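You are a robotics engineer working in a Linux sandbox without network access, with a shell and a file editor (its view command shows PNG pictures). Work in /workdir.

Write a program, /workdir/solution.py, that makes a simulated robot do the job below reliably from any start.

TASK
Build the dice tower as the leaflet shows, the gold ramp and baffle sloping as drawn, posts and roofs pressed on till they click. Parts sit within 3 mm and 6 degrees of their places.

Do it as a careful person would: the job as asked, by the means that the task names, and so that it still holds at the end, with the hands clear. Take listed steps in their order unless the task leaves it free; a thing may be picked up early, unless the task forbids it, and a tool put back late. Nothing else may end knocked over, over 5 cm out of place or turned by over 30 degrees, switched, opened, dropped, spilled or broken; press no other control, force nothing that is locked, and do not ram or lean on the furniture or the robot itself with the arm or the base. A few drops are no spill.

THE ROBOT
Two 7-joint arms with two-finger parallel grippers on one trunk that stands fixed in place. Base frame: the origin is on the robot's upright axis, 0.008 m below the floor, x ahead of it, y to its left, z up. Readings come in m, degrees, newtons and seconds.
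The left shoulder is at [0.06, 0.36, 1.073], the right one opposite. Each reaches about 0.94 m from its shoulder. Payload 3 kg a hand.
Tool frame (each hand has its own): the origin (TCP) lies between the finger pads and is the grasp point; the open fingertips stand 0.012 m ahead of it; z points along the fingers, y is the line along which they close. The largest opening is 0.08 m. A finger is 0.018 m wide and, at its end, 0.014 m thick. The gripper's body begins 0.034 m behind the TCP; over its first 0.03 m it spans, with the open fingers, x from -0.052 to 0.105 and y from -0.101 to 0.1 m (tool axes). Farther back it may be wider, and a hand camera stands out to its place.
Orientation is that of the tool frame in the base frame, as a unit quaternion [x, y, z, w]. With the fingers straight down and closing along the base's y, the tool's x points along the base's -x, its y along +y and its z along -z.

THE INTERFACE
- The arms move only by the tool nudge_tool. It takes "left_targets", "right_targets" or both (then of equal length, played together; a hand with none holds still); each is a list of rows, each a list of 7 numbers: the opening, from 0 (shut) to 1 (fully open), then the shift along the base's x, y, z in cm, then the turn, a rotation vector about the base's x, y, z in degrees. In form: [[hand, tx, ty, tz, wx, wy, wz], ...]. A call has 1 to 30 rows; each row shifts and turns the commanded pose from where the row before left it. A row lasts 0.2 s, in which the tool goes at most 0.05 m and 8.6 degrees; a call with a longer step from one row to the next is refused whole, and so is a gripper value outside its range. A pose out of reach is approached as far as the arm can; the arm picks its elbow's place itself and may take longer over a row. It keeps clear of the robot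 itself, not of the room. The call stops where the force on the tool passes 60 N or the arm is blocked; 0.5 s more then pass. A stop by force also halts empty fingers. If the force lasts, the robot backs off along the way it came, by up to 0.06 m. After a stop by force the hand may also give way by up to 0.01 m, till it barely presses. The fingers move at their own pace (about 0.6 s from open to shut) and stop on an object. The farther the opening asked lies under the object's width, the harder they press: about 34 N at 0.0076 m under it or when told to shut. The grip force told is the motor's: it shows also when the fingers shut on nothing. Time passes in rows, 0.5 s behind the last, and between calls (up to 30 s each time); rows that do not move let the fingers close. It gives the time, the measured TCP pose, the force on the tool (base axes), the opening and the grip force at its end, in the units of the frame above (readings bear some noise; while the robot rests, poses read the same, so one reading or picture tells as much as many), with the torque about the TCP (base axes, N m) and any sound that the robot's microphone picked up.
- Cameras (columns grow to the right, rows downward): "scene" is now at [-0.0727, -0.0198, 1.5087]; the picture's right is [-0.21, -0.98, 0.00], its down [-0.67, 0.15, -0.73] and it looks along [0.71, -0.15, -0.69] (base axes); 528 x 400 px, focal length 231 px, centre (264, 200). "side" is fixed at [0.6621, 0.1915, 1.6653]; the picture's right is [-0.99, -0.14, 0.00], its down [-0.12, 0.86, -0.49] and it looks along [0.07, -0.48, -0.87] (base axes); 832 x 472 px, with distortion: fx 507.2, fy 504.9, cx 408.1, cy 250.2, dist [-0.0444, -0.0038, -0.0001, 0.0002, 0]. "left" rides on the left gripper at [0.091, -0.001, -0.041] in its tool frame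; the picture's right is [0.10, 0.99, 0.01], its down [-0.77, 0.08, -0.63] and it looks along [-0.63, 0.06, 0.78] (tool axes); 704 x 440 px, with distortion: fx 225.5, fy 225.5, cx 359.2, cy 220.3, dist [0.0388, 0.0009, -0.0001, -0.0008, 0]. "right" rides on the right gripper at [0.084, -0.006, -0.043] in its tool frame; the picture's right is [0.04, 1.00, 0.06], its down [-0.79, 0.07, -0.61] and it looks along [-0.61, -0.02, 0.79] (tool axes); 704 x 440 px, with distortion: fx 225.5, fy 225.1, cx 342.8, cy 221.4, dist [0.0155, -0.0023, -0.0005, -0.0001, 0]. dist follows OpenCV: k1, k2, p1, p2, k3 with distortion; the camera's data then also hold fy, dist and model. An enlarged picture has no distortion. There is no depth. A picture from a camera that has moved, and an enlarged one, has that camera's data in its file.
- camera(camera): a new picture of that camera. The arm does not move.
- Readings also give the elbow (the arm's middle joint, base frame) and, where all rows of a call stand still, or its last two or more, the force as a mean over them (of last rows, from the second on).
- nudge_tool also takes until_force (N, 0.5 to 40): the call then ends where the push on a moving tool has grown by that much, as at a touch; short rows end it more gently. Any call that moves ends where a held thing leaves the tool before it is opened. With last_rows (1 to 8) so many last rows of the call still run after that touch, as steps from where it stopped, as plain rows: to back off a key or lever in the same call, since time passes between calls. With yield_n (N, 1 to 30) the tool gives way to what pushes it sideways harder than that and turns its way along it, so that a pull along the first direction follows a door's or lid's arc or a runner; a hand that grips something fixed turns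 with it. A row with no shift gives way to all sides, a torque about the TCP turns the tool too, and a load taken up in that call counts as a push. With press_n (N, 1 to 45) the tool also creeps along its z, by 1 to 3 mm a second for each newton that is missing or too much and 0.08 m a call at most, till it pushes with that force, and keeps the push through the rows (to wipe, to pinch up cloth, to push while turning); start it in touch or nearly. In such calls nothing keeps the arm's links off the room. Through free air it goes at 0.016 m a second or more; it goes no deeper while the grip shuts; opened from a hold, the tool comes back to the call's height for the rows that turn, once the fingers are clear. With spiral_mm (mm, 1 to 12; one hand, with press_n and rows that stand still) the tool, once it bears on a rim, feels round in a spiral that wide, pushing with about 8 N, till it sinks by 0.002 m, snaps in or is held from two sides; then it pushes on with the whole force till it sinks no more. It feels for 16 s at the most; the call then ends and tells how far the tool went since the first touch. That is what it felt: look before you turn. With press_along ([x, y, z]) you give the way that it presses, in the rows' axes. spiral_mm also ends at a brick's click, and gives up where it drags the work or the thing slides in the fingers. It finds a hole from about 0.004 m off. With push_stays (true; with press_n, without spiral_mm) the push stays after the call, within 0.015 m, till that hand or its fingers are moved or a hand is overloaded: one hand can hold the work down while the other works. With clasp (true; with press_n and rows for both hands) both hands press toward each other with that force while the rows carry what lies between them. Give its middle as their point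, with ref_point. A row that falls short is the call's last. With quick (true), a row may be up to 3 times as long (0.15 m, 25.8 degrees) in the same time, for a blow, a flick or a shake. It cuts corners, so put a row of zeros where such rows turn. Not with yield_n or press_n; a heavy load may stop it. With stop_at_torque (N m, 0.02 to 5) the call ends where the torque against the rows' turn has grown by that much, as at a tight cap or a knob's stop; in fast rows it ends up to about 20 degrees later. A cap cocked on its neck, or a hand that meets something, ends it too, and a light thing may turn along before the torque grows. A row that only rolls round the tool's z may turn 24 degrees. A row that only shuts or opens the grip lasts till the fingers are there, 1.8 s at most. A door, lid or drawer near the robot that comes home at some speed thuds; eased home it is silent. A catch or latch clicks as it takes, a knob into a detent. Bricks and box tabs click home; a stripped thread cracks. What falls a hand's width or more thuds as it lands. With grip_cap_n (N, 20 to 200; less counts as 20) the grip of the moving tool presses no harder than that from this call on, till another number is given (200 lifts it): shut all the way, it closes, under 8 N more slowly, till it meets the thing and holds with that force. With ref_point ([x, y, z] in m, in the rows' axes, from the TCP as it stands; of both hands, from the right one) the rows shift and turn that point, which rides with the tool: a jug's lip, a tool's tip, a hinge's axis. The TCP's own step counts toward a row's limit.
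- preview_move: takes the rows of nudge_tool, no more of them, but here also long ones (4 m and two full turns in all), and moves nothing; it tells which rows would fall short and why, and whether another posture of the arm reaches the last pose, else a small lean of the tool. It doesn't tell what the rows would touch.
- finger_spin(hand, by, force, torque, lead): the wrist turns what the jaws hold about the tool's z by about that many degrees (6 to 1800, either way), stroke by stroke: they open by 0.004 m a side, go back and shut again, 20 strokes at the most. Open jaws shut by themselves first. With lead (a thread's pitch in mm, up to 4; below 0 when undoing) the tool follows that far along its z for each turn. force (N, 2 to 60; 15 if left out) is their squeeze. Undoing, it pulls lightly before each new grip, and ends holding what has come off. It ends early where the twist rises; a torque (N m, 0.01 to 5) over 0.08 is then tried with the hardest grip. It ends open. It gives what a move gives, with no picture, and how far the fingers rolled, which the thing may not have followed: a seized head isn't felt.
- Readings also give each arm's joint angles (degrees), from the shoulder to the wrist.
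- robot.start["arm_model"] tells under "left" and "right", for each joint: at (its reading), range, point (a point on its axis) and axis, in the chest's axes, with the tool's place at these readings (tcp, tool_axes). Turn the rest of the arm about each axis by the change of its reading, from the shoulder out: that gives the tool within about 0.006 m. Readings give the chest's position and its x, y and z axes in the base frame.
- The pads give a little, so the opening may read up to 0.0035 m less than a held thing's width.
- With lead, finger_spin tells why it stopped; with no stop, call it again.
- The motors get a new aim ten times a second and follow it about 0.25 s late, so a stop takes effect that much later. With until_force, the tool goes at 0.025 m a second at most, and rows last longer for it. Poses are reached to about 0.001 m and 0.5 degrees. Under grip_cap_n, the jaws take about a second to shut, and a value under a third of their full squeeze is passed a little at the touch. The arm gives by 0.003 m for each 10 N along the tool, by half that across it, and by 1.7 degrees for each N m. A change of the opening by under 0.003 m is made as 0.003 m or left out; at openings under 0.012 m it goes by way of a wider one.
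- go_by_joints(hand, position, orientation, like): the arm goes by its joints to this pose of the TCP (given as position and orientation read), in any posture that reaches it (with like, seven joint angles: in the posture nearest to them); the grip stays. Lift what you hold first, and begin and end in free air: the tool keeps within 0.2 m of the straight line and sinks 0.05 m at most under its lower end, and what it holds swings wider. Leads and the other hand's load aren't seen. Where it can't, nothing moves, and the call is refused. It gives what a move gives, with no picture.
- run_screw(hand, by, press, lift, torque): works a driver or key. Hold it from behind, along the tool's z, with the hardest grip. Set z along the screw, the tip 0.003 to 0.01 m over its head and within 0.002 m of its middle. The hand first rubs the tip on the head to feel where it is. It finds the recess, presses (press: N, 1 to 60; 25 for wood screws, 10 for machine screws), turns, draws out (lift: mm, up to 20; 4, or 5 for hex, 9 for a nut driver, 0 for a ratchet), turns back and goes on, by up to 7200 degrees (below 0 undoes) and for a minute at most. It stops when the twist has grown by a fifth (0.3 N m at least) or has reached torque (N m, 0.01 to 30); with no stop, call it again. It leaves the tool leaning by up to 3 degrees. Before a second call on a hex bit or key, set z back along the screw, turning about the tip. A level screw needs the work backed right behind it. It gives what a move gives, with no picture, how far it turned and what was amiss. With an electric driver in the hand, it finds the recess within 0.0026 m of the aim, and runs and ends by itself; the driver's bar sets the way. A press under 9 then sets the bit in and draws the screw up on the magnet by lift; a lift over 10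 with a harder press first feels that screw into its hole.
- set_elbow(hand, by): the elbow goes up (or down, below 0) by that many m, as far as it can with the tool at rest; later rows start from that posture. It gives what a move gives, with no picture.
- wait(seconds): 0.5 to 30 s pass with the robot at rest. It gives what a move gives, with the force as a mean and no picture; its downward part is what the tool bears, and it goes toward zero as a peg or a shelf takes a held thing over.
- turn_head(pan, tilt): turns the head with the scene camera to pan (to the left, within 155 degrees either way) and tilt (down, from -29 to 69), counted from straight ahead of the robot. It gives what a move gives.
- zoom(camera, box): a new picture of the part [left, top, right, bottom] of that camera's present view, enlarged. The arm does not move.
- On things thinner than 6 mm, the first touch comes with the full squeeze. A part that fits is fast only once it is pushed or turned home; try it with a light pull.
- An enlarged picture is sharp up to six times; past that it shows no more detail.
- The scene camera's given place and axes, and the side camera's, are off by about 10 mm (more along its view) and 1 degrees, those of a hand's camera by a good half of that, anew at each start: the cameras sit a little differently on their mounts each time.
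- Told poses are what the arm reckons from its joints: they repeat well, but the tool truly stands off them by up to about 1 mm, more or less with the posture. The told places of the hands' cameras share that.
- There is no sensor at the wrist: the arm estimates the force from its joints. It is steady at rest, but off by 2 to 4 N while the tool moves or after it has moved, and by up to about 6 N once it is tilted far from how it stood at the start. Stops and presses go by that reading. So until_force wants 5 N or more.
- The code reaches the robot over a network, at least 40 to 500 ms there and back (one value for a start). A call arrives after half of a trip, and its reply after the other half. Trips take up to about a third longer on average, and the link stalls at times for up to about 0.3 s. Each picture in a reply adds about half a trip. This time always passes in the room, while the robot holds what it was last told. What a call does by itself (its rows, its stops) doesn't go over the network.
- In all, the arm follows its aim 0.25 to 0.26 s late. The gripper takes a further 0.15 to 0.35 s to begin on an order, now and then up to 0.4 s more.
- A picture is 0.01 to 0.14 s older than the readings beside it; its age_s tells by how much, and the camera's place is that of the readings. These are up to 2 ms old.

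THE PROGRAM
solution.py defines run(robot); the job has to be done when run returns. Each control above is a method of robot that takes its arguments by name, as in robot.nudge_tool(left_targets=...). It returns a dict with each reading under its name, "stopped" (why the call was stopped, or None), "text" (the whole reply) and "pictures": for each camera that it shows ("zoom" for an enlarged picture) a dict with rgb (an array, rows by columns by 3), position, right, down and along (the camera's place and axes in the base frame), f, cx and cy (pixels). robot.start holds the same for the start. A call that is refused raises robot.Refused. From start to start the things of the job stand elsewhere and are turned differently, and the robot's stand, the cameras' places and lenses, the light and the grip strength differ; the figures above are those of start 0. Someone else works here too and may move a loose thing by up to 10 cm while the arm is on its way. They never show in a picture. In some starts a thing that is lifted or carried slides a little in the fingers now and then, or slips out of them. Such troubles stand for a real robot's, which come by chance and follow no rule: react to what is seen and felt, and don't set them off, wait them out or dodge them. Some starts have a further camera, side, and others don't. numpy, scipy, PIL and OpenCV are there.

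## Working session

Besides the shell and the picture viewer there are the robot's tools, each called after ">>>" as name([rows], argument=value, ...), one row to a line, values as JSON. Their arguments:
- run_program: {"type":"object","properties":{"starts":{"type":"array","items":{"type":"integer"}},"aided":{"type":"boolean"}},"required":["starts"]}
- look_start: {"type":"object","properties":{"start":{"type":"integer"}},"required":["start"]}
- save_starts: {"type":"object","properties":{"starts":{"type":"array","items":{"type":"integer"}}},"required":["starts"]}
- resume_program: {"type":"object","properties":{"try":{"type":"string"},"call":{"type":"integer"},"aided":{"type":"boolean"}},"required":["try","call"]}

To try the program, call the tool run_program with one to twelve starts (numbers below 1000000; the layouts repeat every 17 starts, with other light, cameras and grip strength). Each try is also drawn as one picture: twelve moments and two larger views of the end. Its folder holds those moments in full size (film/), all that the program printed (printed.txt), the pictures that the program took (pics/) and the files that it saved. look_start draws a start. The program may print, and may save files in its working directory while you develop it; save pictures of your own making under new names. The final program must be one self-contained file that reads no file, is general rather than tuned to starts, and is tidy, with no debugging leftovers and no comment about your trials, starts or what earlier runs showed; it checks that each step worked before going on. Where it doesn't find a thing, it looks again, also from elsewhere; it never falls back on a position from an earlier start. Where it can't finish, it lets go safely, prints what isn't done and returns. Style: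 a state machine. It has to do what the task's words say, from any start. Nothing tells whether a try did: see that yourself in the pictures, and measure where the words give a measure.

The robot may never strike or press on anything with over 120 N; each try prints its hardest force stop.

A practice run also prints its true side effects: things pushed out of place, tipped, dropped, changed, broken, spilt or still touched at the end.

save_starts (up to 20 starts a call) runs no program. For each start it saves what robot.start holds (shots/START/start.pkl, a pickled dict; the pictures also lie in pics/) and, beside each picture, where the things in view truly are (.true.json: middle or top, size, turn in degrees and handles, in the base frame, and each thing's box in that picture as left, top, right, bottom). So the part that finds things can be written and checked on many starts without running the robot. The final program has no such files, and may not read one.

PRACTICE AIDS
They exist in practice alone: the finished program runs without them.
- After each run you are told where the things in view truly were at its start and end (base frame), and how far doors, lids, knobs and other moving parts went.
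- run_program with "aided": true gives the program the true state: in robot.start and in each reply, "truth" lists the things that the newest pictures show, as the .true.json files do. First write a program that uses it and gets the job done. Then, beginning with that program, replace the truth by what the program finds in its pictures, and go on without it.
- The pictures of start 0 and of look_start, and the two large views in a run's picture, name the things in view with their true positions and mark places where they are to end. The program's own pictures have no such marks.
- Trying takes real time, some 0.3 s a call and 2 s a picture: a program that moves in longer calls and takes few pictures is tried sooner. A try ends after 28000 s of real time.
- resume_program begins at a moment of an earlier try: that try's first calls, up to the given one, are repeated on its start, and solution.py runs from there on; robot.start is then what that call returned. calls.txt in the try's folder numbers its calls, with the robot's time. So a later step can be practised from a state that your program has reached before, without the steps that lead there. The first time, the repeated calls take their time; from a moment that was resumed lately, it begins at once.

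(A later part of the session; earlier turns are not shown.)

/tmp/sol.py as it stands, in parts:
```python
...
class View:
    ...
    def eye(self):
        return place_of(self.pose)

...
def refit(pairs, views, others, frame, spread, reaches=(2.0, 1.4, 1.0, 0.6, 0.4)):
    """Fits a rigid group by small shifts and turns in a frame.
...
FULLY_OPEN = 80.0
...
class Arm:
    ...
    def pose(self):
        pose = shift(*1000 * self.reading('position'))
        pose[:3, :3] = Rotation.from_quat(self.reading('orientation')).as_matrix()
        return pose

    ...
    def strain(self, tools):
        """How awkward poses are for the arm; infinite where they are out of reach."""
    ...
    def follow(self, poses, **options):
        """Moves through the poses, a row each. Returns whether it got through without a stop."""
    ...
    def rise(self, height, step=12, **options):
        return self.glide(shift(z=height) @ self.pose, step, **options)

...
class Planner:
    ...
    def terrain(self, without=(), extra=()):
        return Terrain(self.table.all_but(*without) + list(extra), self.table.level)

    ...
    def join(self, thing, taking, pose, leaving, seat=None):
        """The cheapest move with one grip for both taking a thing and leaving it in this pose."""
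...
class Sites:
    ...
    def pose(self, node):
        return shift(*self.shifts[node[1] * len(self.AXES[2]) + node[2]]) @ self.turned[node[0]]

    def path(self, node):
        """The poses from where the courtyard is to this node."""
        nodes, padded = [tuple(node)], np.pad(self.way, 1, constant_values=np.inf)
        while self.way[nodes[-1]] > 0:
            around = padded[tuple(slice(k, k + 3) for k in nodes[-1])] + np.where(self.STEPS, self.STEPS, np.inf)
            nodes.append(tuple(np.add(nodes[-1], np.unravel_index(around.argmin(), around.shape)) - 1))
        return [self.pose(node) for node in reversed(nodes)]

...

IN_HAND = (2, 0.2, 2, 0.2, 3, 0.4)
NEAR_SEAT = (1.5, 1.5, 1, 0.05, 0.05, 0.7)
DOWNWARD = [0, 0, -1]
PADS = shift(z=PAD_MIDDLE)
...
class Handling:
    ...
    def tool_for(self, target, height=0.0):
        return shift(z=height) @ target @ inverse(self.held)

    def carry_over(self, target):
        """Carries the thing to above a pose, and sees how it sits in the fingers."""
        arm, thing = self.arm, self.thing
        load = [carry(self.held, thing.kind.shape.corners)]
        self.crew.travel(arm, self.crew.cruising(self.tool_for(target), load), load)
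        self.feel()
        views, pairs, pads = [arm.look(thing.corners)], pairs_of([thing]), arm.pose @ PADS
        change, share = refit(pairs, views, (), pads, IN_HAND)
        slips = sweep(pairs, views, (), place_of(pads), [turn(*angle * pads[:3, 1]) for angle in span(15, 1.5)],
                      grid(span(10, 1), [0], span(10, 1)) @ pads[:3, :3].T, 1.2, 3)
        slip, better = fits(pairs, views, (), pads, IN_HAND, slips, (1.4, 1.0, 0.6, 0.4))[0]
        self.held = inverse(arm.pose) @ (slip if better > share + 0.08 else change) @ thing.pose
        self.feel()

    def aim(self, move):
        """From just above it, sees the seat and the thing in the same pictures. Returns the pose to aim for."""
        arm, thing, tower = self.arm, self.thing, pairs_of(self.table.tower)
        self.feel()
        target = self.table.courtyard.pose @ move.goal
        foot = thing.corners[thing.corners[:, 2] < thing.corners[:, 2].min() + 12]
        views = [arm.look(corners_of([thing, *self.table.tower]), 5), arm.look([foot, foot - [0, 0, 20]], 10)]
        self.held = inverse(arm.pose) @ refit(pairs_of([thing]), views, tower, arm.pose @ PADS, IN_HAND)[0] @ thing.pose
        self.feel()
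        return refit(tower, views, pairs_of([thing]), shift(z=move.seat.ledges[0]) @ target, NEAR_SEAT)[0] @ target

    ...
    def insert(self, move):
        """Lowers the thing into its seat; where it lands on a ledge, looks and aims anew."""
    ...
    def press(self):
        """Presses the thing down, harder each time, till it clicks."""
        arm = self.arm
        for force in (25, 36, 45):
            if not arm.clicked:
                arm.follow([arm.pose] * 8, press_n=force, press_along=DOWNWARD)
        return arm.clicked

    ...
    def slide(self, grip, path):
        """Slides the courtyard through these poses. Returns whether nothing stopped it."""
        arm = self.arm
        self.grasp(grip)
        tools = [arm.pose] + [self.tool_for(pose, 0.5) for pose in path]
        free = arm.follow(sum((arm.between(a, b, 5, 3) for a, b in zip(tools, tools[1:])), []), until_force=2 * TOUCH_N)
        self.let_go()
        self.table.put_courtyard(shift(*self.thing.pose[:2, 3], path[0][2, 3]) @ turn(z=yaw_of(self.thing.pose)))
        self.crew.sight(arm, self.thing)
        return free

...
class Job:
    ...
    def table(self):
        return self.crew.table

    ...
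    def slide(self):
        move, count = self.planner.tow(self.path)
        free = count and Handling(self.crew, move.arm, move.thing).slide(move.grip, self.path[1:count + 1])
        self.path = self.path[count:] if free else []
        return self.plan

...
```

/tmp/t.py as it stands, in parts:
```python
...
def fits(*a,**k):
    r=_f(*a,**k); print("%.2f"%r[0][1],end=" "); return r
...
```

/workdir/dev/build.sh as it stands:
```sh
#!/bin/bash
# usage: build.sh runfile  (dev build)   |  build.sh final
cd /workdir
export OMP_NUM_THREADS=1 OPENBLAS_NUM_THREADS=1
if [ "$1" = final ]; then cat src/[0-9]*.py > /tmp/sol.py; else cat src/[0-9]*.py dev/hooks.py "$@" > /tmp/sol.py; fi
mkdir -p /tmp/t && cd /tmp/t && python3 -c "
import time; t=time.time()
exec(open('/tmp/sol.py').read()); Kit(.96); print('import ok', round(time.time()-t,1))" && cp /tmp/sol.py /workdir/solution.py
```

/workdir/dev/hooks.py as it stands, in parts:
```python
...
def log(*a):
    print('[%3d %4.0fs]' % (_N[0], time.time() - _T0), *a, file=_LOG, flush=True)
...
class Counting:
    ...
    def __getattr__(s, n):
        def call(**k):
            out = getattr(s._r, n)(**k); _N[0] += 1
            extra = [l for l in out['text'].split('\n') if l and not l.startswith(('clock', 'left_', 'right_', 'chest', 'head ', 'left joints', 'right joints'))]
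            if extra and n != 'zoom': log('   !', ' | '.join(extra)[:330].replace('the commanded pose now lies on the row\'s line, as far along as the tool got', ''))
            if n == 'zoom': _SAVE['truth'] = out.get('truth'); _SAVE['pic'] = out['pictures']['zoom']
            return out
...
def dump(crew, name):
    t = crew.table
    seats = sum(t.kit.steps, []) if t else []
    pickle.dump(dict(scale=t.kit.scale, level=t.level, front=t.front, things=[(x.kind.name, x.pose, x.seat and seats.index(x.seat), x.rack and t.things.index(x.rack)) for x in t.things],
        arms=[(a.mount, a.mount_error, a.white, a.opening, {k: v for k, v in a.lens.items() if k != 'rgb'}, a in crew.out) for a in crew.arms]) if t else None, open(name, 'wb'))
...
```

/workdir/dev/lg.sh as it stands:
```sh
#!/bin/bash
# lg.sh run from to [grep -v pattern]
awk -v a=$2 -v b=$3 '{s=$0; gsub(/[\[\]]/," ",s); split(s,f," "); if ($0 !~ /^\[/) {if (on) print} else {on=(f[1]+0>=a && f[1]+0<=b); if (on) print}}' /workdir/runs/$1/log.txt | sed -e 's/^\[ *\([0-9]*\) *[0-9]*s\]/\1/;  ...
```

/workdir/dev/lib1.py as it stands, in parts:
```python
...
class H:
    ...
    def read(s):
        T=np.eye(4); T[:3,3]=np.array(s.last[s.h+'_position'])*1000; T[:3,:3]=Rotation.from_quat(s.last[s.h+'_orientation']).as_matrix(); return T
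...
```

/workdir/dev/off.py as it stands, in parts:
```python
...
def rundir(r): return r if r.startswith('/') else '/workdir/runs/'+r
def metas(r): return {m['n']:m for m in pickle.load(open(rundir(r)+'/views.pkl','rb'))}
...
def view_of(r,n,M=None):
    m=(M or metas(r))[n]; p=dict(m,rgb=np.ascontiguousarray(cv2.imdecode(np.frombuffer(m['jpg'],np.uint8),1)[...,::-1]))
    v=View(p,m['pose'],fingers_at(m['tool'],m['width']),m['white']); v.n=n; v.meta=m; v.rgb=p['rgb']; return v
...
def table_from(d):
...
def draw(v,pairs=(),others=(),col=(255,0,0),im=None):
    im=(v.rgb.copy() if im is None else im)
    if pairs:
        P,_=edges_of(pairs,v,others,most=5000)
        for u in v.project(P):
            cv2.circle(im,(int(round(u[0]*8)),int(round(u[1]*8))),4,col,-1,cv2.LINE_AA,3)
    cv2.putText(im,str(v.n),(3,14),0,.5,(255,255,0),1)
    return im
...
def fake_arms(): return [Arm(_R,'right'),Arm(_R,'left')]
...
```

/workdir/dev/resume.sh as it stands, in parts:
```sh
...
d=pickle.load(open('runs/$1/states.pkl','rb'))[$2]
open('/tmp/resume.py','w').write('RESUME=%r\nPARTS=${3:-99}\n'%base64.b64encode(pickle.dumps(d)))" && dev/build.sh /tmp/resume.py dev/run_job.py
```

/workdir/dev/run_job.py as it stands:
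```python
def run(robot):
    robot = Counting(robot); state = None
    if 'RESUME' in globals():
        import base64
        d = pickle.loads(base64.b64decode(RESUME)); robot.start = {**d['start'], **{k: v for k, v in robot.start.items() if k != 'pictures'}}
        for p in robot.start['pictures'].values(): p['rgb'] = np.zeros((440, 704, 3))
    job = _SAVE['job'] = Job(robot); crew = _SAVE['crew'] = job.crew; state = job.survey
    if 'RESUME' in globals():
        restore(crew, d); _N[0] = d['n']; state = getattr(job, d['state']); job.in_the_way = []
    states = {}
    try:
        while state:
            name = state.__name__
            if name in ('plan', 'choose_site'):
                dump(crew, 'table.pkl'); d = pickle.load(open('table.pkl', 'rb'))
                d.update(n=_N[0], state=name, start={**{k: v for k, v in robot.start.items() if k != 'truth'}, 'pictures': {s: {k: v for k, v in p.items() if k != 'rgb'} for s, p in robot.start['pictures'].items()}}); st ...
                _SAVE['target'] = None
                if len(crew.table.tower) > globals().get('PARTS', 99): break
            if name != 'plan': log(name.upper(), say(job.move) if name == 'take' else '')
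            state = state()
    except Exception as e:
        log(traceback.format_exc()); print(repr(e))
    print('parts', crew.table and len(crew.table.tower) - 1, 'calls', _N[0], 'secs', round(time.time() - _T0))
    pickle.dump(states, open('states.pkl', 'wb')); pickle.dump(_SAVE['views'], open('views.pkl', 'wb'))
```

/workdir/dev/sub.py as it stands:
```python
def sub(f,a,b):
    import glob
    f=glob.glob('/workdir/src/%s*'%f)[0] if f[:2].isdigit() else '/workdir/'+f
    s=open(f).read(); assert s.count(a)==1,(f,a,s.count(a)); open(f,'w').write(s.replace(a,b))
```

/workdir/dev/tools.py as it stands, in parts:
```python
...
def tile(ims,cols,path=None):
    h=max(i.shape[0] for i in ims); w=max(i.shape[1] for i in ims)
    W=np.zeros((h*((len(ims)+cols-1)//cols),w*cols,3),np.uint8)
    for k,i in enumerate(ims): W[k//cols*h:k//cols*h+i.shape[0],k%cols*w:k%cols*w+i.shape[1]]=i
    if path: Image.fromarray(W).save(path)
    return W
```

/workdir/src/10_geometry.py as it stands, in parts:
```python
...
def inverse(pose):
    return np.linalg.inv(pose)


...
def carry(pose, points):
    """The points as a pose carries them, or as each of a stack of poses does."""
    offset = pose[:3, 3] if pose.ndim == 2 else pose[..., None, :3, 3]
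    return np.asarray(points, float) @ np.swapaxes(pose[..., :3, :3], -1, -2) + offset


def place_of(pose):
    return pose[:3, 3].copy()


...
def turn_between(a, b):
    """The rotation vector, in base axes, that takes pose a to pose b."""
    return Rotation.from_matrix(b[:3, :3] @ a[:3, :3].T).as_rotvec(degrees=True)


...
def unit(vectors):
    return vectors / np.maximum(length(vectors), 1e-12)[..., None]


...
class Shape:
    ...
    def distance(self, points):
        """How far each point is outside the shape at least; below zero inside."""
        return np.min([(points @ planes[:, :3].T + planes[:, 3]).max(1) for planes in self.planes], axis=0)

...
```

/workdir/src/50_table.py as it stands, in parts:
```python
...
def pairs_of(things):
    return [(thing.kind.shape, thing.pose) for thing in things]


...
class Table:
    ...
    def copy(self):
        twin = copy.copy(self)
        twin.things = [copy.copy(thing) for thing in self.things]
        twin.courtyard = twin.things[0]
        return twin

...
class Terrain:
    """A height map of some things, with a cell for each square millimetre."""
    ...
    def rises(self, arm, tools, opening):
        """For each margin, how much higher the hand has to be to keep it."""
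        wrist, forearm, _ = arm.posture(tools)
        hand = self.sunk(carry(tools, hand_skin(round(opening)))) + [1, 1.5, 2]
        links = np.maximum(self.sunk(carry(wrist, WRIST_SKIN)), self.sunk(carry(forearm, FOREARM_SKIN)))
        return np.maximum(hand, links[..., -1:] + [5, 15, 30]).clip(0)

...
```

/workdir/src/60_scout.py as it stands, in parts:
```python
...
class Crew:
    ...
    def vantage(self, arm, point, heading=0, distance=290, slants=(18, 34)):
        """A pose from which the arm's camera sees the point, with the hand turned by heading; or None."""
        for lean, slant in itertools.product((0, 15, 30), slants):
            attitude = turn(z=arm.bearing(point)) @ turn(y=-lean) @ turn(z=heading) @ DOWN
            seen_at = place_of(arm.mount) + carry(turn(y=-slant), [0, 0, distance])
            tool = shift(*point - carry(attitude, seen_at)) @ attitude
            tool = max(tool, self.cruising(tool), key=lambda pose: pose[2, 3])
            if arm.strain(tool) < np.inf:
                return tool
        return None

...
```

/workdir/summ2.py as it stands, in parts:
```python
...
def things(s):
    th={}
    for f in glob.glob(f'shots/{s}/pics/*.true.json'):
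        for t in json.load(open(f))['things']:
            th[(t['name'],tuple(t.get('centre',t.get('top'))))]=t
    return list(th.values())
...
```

View /tmp/v.png

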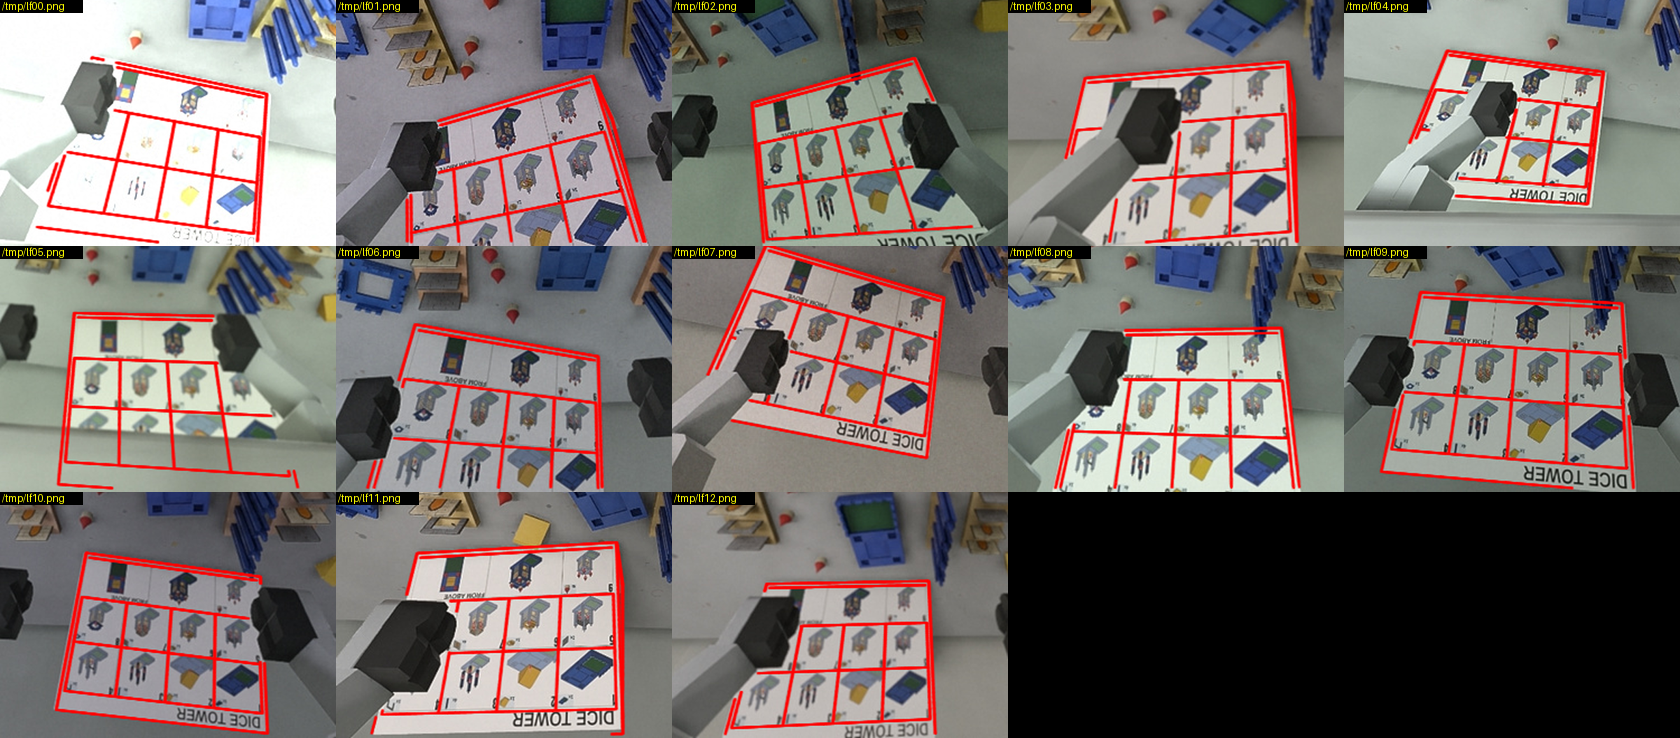

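```bash
cd /workdir && cat > dev/t_hand.py <<'E'
exec(open('/workdir/dev/off.py').read())
import re
np.set_printoptions(precision=1,floatmode='fixed',sign=' ')
def six(T): return np.r_[place_of(T), turn_between(np.eye(4), T)]
rows=[]
for r in sys.argv[2:]:
    M=metas(r); L=open(rundir(r)+'/log.txt').read()
    for blk in re.split(r'\] TAKE ',L)[1:]:
        m=re.match(r'([\w ]+) by (\w+) width (\d+) lean (\S+).*?\[ *(\d+) +\d+s\] +in hand',blk,re.S)
        if not m or not re.search(sys.argv[1],m[1]): continue
        n=int(m[5]); v=view_of(r,n,M); t=table_from(M[n]['table']); w=max(t.things,key=lambda x:x.pose[2,3]); pads=M[n]['tool']@PADS
        s=''
        for spread in ((2,.2,2,.2,3,.4),(.25,.12,.25,.12,.2,.15)):
            c,share=refit(pairs_of([w]),[v],(),pads,spread); foot=(place_of(c@w.pose)-place_of(w.pose))
            s+='  %s foot %4.1f %4.1f %.2f'%(six(inverse(pads)@c@pads)[[0,1,2,4,5]],foot@unit(pads[:3,0]*[1,1,0]),foot[2],share)
        rows.append('%-5s%3s %3s %s %s:%d'%(m[1].split()[-1][:5],m[3],m[4],m[2][0],r[9:],n)+s)
print('\n'.join(sorted(rows)))
E
python3 dev/t_hand.py 'wall|ramp|roof' 015_start0 015_start6 015_start9
```

```text
ramp  49 -16 r 0:118  [ 0.4 -0.2  0.0 -0.2 -0.2] foot  0.3  0.2 0.96  [ 0.4 -0.2  0.0 -0.2 -0.1] foot  0.3  0.1 0.96
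ramp  50  +0 r 6:138  [-0.7 -0.2  0.4  0.2 -0.2] foot -0.6 -0.5 0.79  [-0.6 -0.2  0.4  0.1 -0.1] foot -0.5 -0.4 0.79
ramp  50  +8 l 6:120  [-0.2  0.1  0.0  1.1  0.2] foot  0.2  0.2 0.78  [ 0.4  0.1  0.1  0.2  0.1] foot  0.5 -0.1 0.68
ramp  50  +8 l 9:112  [-0.8  0.1 -0.0  0.9 -0.1] foot -0.5  0.4 0.73  [-0.8  0.1 -0.4  0.2  0.0] foot -0.6  0.6 0.73
ramp  50  +8 r 9:135  [ 0.0 -0.0 -0.2  0.8 -0.1] foot  0.3  0.4 0.84  [-0.1 -0.0 -0.2  0.6 -0.1] foot  0.2  0.4 0.85
roof  24  +0 r 6:602  [ 0.9 -0.2 -1.3 -0.9 -0.0] foot  0.6  1.3 0.94  [-0.2 -0.2 -0.5  0.1 -0.0] foot -0.1  0.5 0.78
roof  24  +0 r 6:632  [ 0.9  0.2 -1.0 -0.5 -0.0] foot  0.8  1.0 0.97  [-0.1  0.1 -0.3  0.1 -0.0] foot -0.1  0.3 0.76
roof  24  +0 r 6:653  [ 2.1 -0.2 -0.8 -0.9 -0.0] foot  1.8  0.8 0.97  [ 0.4 -0.0  0.4  0.1 -0.0] foot  0.5 -0.4 0.75
roof  24  +0 r 6:81  [ 1.3 -0.2 -0.7 -0.8  0.0] foot  1.1  0.7 0.97  [ 0.2 -0.2  0.1  0.0 -0.0] foot  0.2 -0.1 0.91
roof  24  +0 r 9:566  [-0.0 -0.1  0.2  0.1 -0.0] foot  0.0 -0.2 0.88  [ 0.0 -0.1  0.2  0.0 -0.0] foot  0.0 -0.2 0.86
roof  24  +0 r 9:590  [ 0.2 -0.5 -0.2 -0.2  0.0] foot  0.2  0.2 0.94  [ 0.1 -0.4 -0.2 -0.0  0.0] foot  0.1  0.2 0.90
roof  24 +12 r 9:619  [-0.3  0.1  0.4 -0.4  0.1] foot -0.5 -0.3 0.94  [-0.2  0.1  0.3 -0.0  0.0] foot -0.2 -0.3 0.93
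roof  24 -24 r 6:684  [ 1.1 -0.3 -0.6 -0.3 -0.0] foot  0.7  1.1 0.99  [ 0.2 -0.2 -0.0  0.1  0.0] foot  0.2  0.1 0.80
wall   4  +0 r 0:260  [-0.2  0.0  0.0  0.3 -0.1] foot  0.1 -0.0 0.71  [-0.0 -0.0 -0.1  0.0 -0.0] foot -0.0  0.1 0.70
wall   4  +0 r 0:290  [-0.5  0.1  1.4  0.3  0.0] foot -0.2 -1.4 0.76  [ 0.2 -0.0  0.5 -0.1 -0.1] foot  0.2 -0.5 0.75
wall   4  +0 r 0:340  [-0.4 -0.0  1.7  0.8 -0.3] foot  0.2 -1.7 0.81  [-0.2  0.0 -0.0 -0.0 -0.2] foot -0.2  0.0 0.75
wall   4  +0 r 6:311  [-1.5 -0.2  0.7 -0.3 -0.0] foot -1.7 -0.7 0.78  [-0.1 -0.2  0.1 -0.0 -0.1] foot -0.1 -0.1 0.78
wall   4  +0 r 6:333  [-1.6 -0.1  1.1 -0.3  0.0] foot -1.9 -1.1 0.91  [-0.1 -0.0  0.1 -0.0  0.0] foot -0.1 -0.1 0.95
wall   4  +0 r 6:365  [-1.3 -0.0  1.0 -0.5  0.1] foot -1.8 -1.0 0.86  [ 0.0  0.0  0.2 -0.0  0.1] foot -0.0 -0.2 0.90
wall   4  +0 r 6:442  [-0.4  0.0  1.6  0.2  0.2] foot -0.3 -1.6 0.95  [-0.0  0.1  0.0 -0.0  0.1] foot -0.0 -0.0 0.93
wall   4  +0 r 6:469  [-0.3 -0.0  1.6  1.4  0.1] foot  0.9 -1.6 0.93  [ 0.1 -0.0  0.2 -0.0  0.0] foot  0.0 -0.2 0.92
wall   4  +0 r 9:269  [-1.7 -0.1  1.2 -0.7 -0.4] foot -2.2 -1.2 0.85  [-0.2 -0.0  0.3 -0.1 -0.2] foot -0.2 -0.3 0.86
wall   4  +0 r 9:445  [-2.8 -0.1  2.4 -1.4 -0.6] foot -3.9 -2.3 0.82  [-0.1  0.1  0.1 -0.0 -0.2] foot -0.2 -0.1 0.75
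wall   4 +10 r 6:506  [-1.0 -0.4  1.4 -0.1 -0.0] foot -1.3 -1.2 0.89  [-0.0 -0.3  0.1  0.0 -0.2] foot -0.0 -0.1 0.86
wall   4 +10 r 9:422  [ 0.0 -0.4  1.4  1.1  1.4] foot  0.7 -1.4 0.77  [-0.1  0.2  0.2 -0.2  0.1] foot -0.2 -0.2 0.69
wall   4 +10 r 9:477  [ 2.5 -0.5  0.6  2.1  1.9] foot  4.1 -1.0 0.72  [ 0.0  0.0  0.1 -0.1  0.2] foot -0.0 -0.1 0.69
wall   4 +20 r 9:297  [ 0.4 -0.1  0.3  0.2 -0.1] foot  0.4 -0.4 0.92  [ 0.2 -0.1  0.3  0.1 -0.2] foot  0.2 -0.3 0.90
wall  64 -15 r 0:362  [ 1.6 -0.2 -1.2 -0.3  0.3] foot  1.0  1.5 0.75  [ 0.2  0.0  0.1 -0.2  0.1] foot  0.0 -0.0 0.81
wall  65 +20 l 6:282  [ 0.7 -0.0 -0.9 -2.1  0.1] foot -0.7  0.6 0.89  [-0.2 -0.1 -0.4 -0.0 -0.0] foot -0.1  0.5 0.81
wall  65 +30 l 6:561  [ 0.4 -0.2  0.1 -1.8  0.3] foot -1.3 -0.3 0.81  [-0.1 -0.1  0.4 -0.1  0.1] foot -0.4 -0.3 0.84
wall  66 +15 r 9:509  [ 1.1 -0.3 -0.4 -1.9  0.1] foot -0.4  0.1 0.88  [-0.1 -0.1  0.2 -0.1  0.1] foot -0.3 -0.2 0.76
wall  66 -30 r 9:324  [ 0.9 -0.0 -0.0 -0.7 -0.0] foot  0.2  0.5 0.92  [ 0.1  0.1  0.3 -0.4 -0.0] foot -0.0 -0.2 0.88
wall  66 -45 l 9:350  [-0.0  0.1  0.2 -0.0 -0.1] foot  0.1 -0.1 0.86  [ 0.0  0.1  0.1 -0.0 -0.1] foot  0.1 -0.1 0.86
```

```bash
cd /workdir && dev/lg.sh 015_start9 80 97 | cut -c1-130; python3 - <<'E'
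exec(open('/workdir/dev/off.py').read())
ims=[]
for r,n in (('015_start6',99),('015_start9',96)):
    S=pickle.load(open(rundir(r)+'/states.pkl','rb')); k=min(k for k in S if k>=n); t=table_from(S[k]); t0=table_from(S[max(k for k in S if k<n)])
    P=carry(t.courtyard.pose,t.kit.courtyard.shape.points)
    print(r,[(x.kind.name,round(x.kind.shape.distance(carry(inverse(x.pose),P)).min(),1)) for x in t.things[1:] if x.kind.shape.distance(carry(inverse(x.pose),P)).min()<25])
    M=metas(r); m=M[n]; arm=fake_arms()[m['side']=='left']; T=m['tool'].copy(); T[2,3]=t.courtyard.pose[2,3]+7
    print(m['side'],Terrain(t.things[1:],t.level).rises(arm,T,15),place_of(inverse(t.courtyard.pose)@T),T[:3,2],T[:3,0])
    ims.append(draw(view_of(r,n,M),pairs_of(t.things)))
tile(ims,2,'/tmp/v.png')
E
```

```text
81 front [546.9 -103. 736.9] yaw 0.1 tilt 0.0
81 CHOOSE_SITE 
81 SLIDE 
83 sight courtyard [0.04 -0.28 0.52 -0.] [0.91 0.91 0.63] T [-0.1 0.6 2.4] yaw 0.1 tilt 0/0.0
85 sight courtyard [-0.27 0.4 -0.42 0.08] [0.87 0.87 0.59] T [-0.5 0.8 1.9] yaw 0.2 tilt 0/0.0
91 grasped width 5.9/6.0 [0.02 0. 0.38 0. 0.22 0.] [0.5 -1.3 -0.8]
92 ! row 9
96 sight courtyard [0.93 0.27 0.49 0.19] [0.91 0.91 0.58] T [-0. -0.1 2.3] yaw 0.3 tilt 0/0.0
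96 TAKE ramp by left width 50 lean +8 cost 2.2 aside
015_start6 [('post rack', np.float64(11.6)), ('post', np.float64(24.1))]
right [0. 0. 0.] [-72.95 -53.03   7.  ] [-0.  0. -1.] [ 0.81 -0.59 -0.  ]
015_start9 [('roof', np.float64(19.0)), ('roof', np.float64(21.1))]
right [0. 0. 0.] [-71.57 -53.37   7.  ] [ 0.  0. -1.] [0.96 0.27 0.  ]
```

View /tmp/v.png

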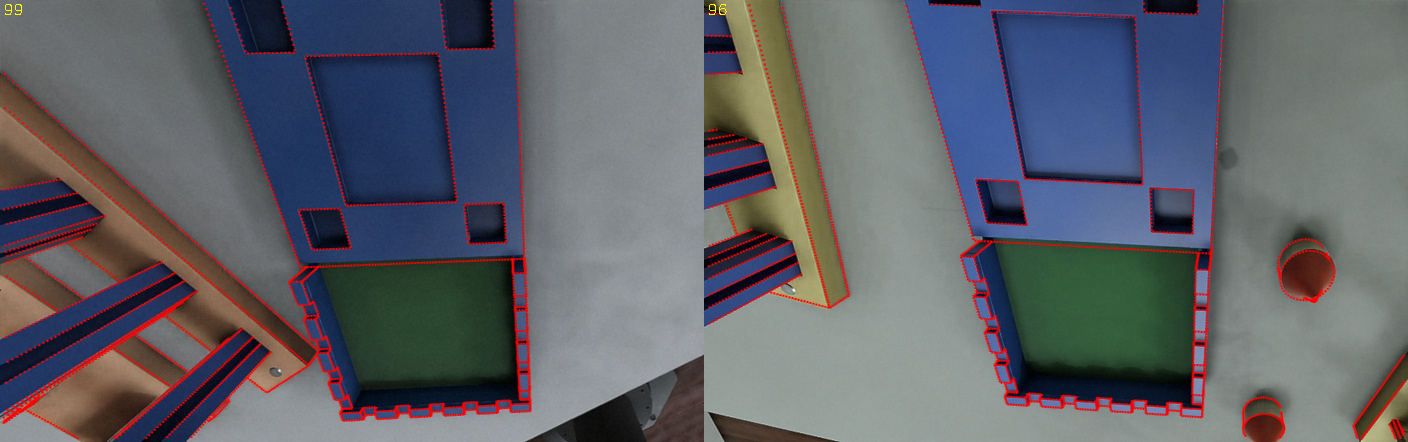

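```bash
cd /workdir && python3 - <<'E'
import sys,re; sys.path.insert(0,'/workdir/dev')
from sub import sub
sub('80',"IN_HAND = (2, 0.2, 2, 0.2, 3, 0.4)\n","AS_GRIPPED = (0.3, 0.12, 0.25, 0.12, 0.2, 0.15)\nSLID = (2, 0.12, 2, 0.12, 2, 0.2)\n")
sub('80',"change, share = refit(pairs, views, (), pads, IN_HAND)","change, share = refit(pairs, views, (), pads, AS_GRIPPED)")
sub('80',"fits(pairs, views, (), pads, IN_HAND, slips,","fits(pairs, views, (), pads, SLID, slips,")
sub('80',"arm.pose @ PADS, IN_HAND)[0]","arm.pose @ PADS, AS_GRIPPED)[0]")
sub('80','''        for force in (25, 36, 45):
            if not arm.clicked:
                arm.follow([arm.pose] * 8, press_n=force, press_along=DOWNWARD)
''','''        for force, step in ((18, 2), (28, 2), (40, 2), (40, 4)):
            if not arm.clicked:
                arm.rise(-force, step, until_force=force)
''')
sub('80',"self.tool_for(pose, 0.5) for pose in path]","self.tool_for(pose, 3) for pose in path]")
sub('90',"self.path[1:count + 1]","self.path[:count + 1]")
sub('60','''            if arm.strain(tool) < np.inf:
                return tool''','''            if arm.strain(tool) < np.inf and not terrain.rises(arm, tool, FULLY_OPEN).any():
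                return tool''')
sub('60','''        for lean, slant in itertools.product((0, 15, 30), slants):''','''        terrain = Terrain(self.table.things, self.table.level)
        for lean, slant in itertools.product((0, 15, 30), slants):''')
sub('dev/hooks.py',"""            extra = [l for l in out['text'].split('\\n') if l and not l.startswith(('clock',""","""            side = 'left' if 'left_targets' in k or k.get('camera') == 'left' else 'right'
            _SAVE.setdefault('trace', {})[_N[0]] = (n, side, k, {a: b for a, b in out.items() if a.startswith(side) or a in ('clock', 'stopped')})
            extra = [l for l in out['text'].split('\\n') if l and not l.startswith(('stops so far', 'clock',""")
sub('dev/run_job.py',"pickle.dump(states,","pickle.dump(_SAVE['trace'], open('trace.pkl', 'wb')); pickle.dump(states,")
E
dev/build.sh dev/run_job.py
```

```text
import ok 3.1
```

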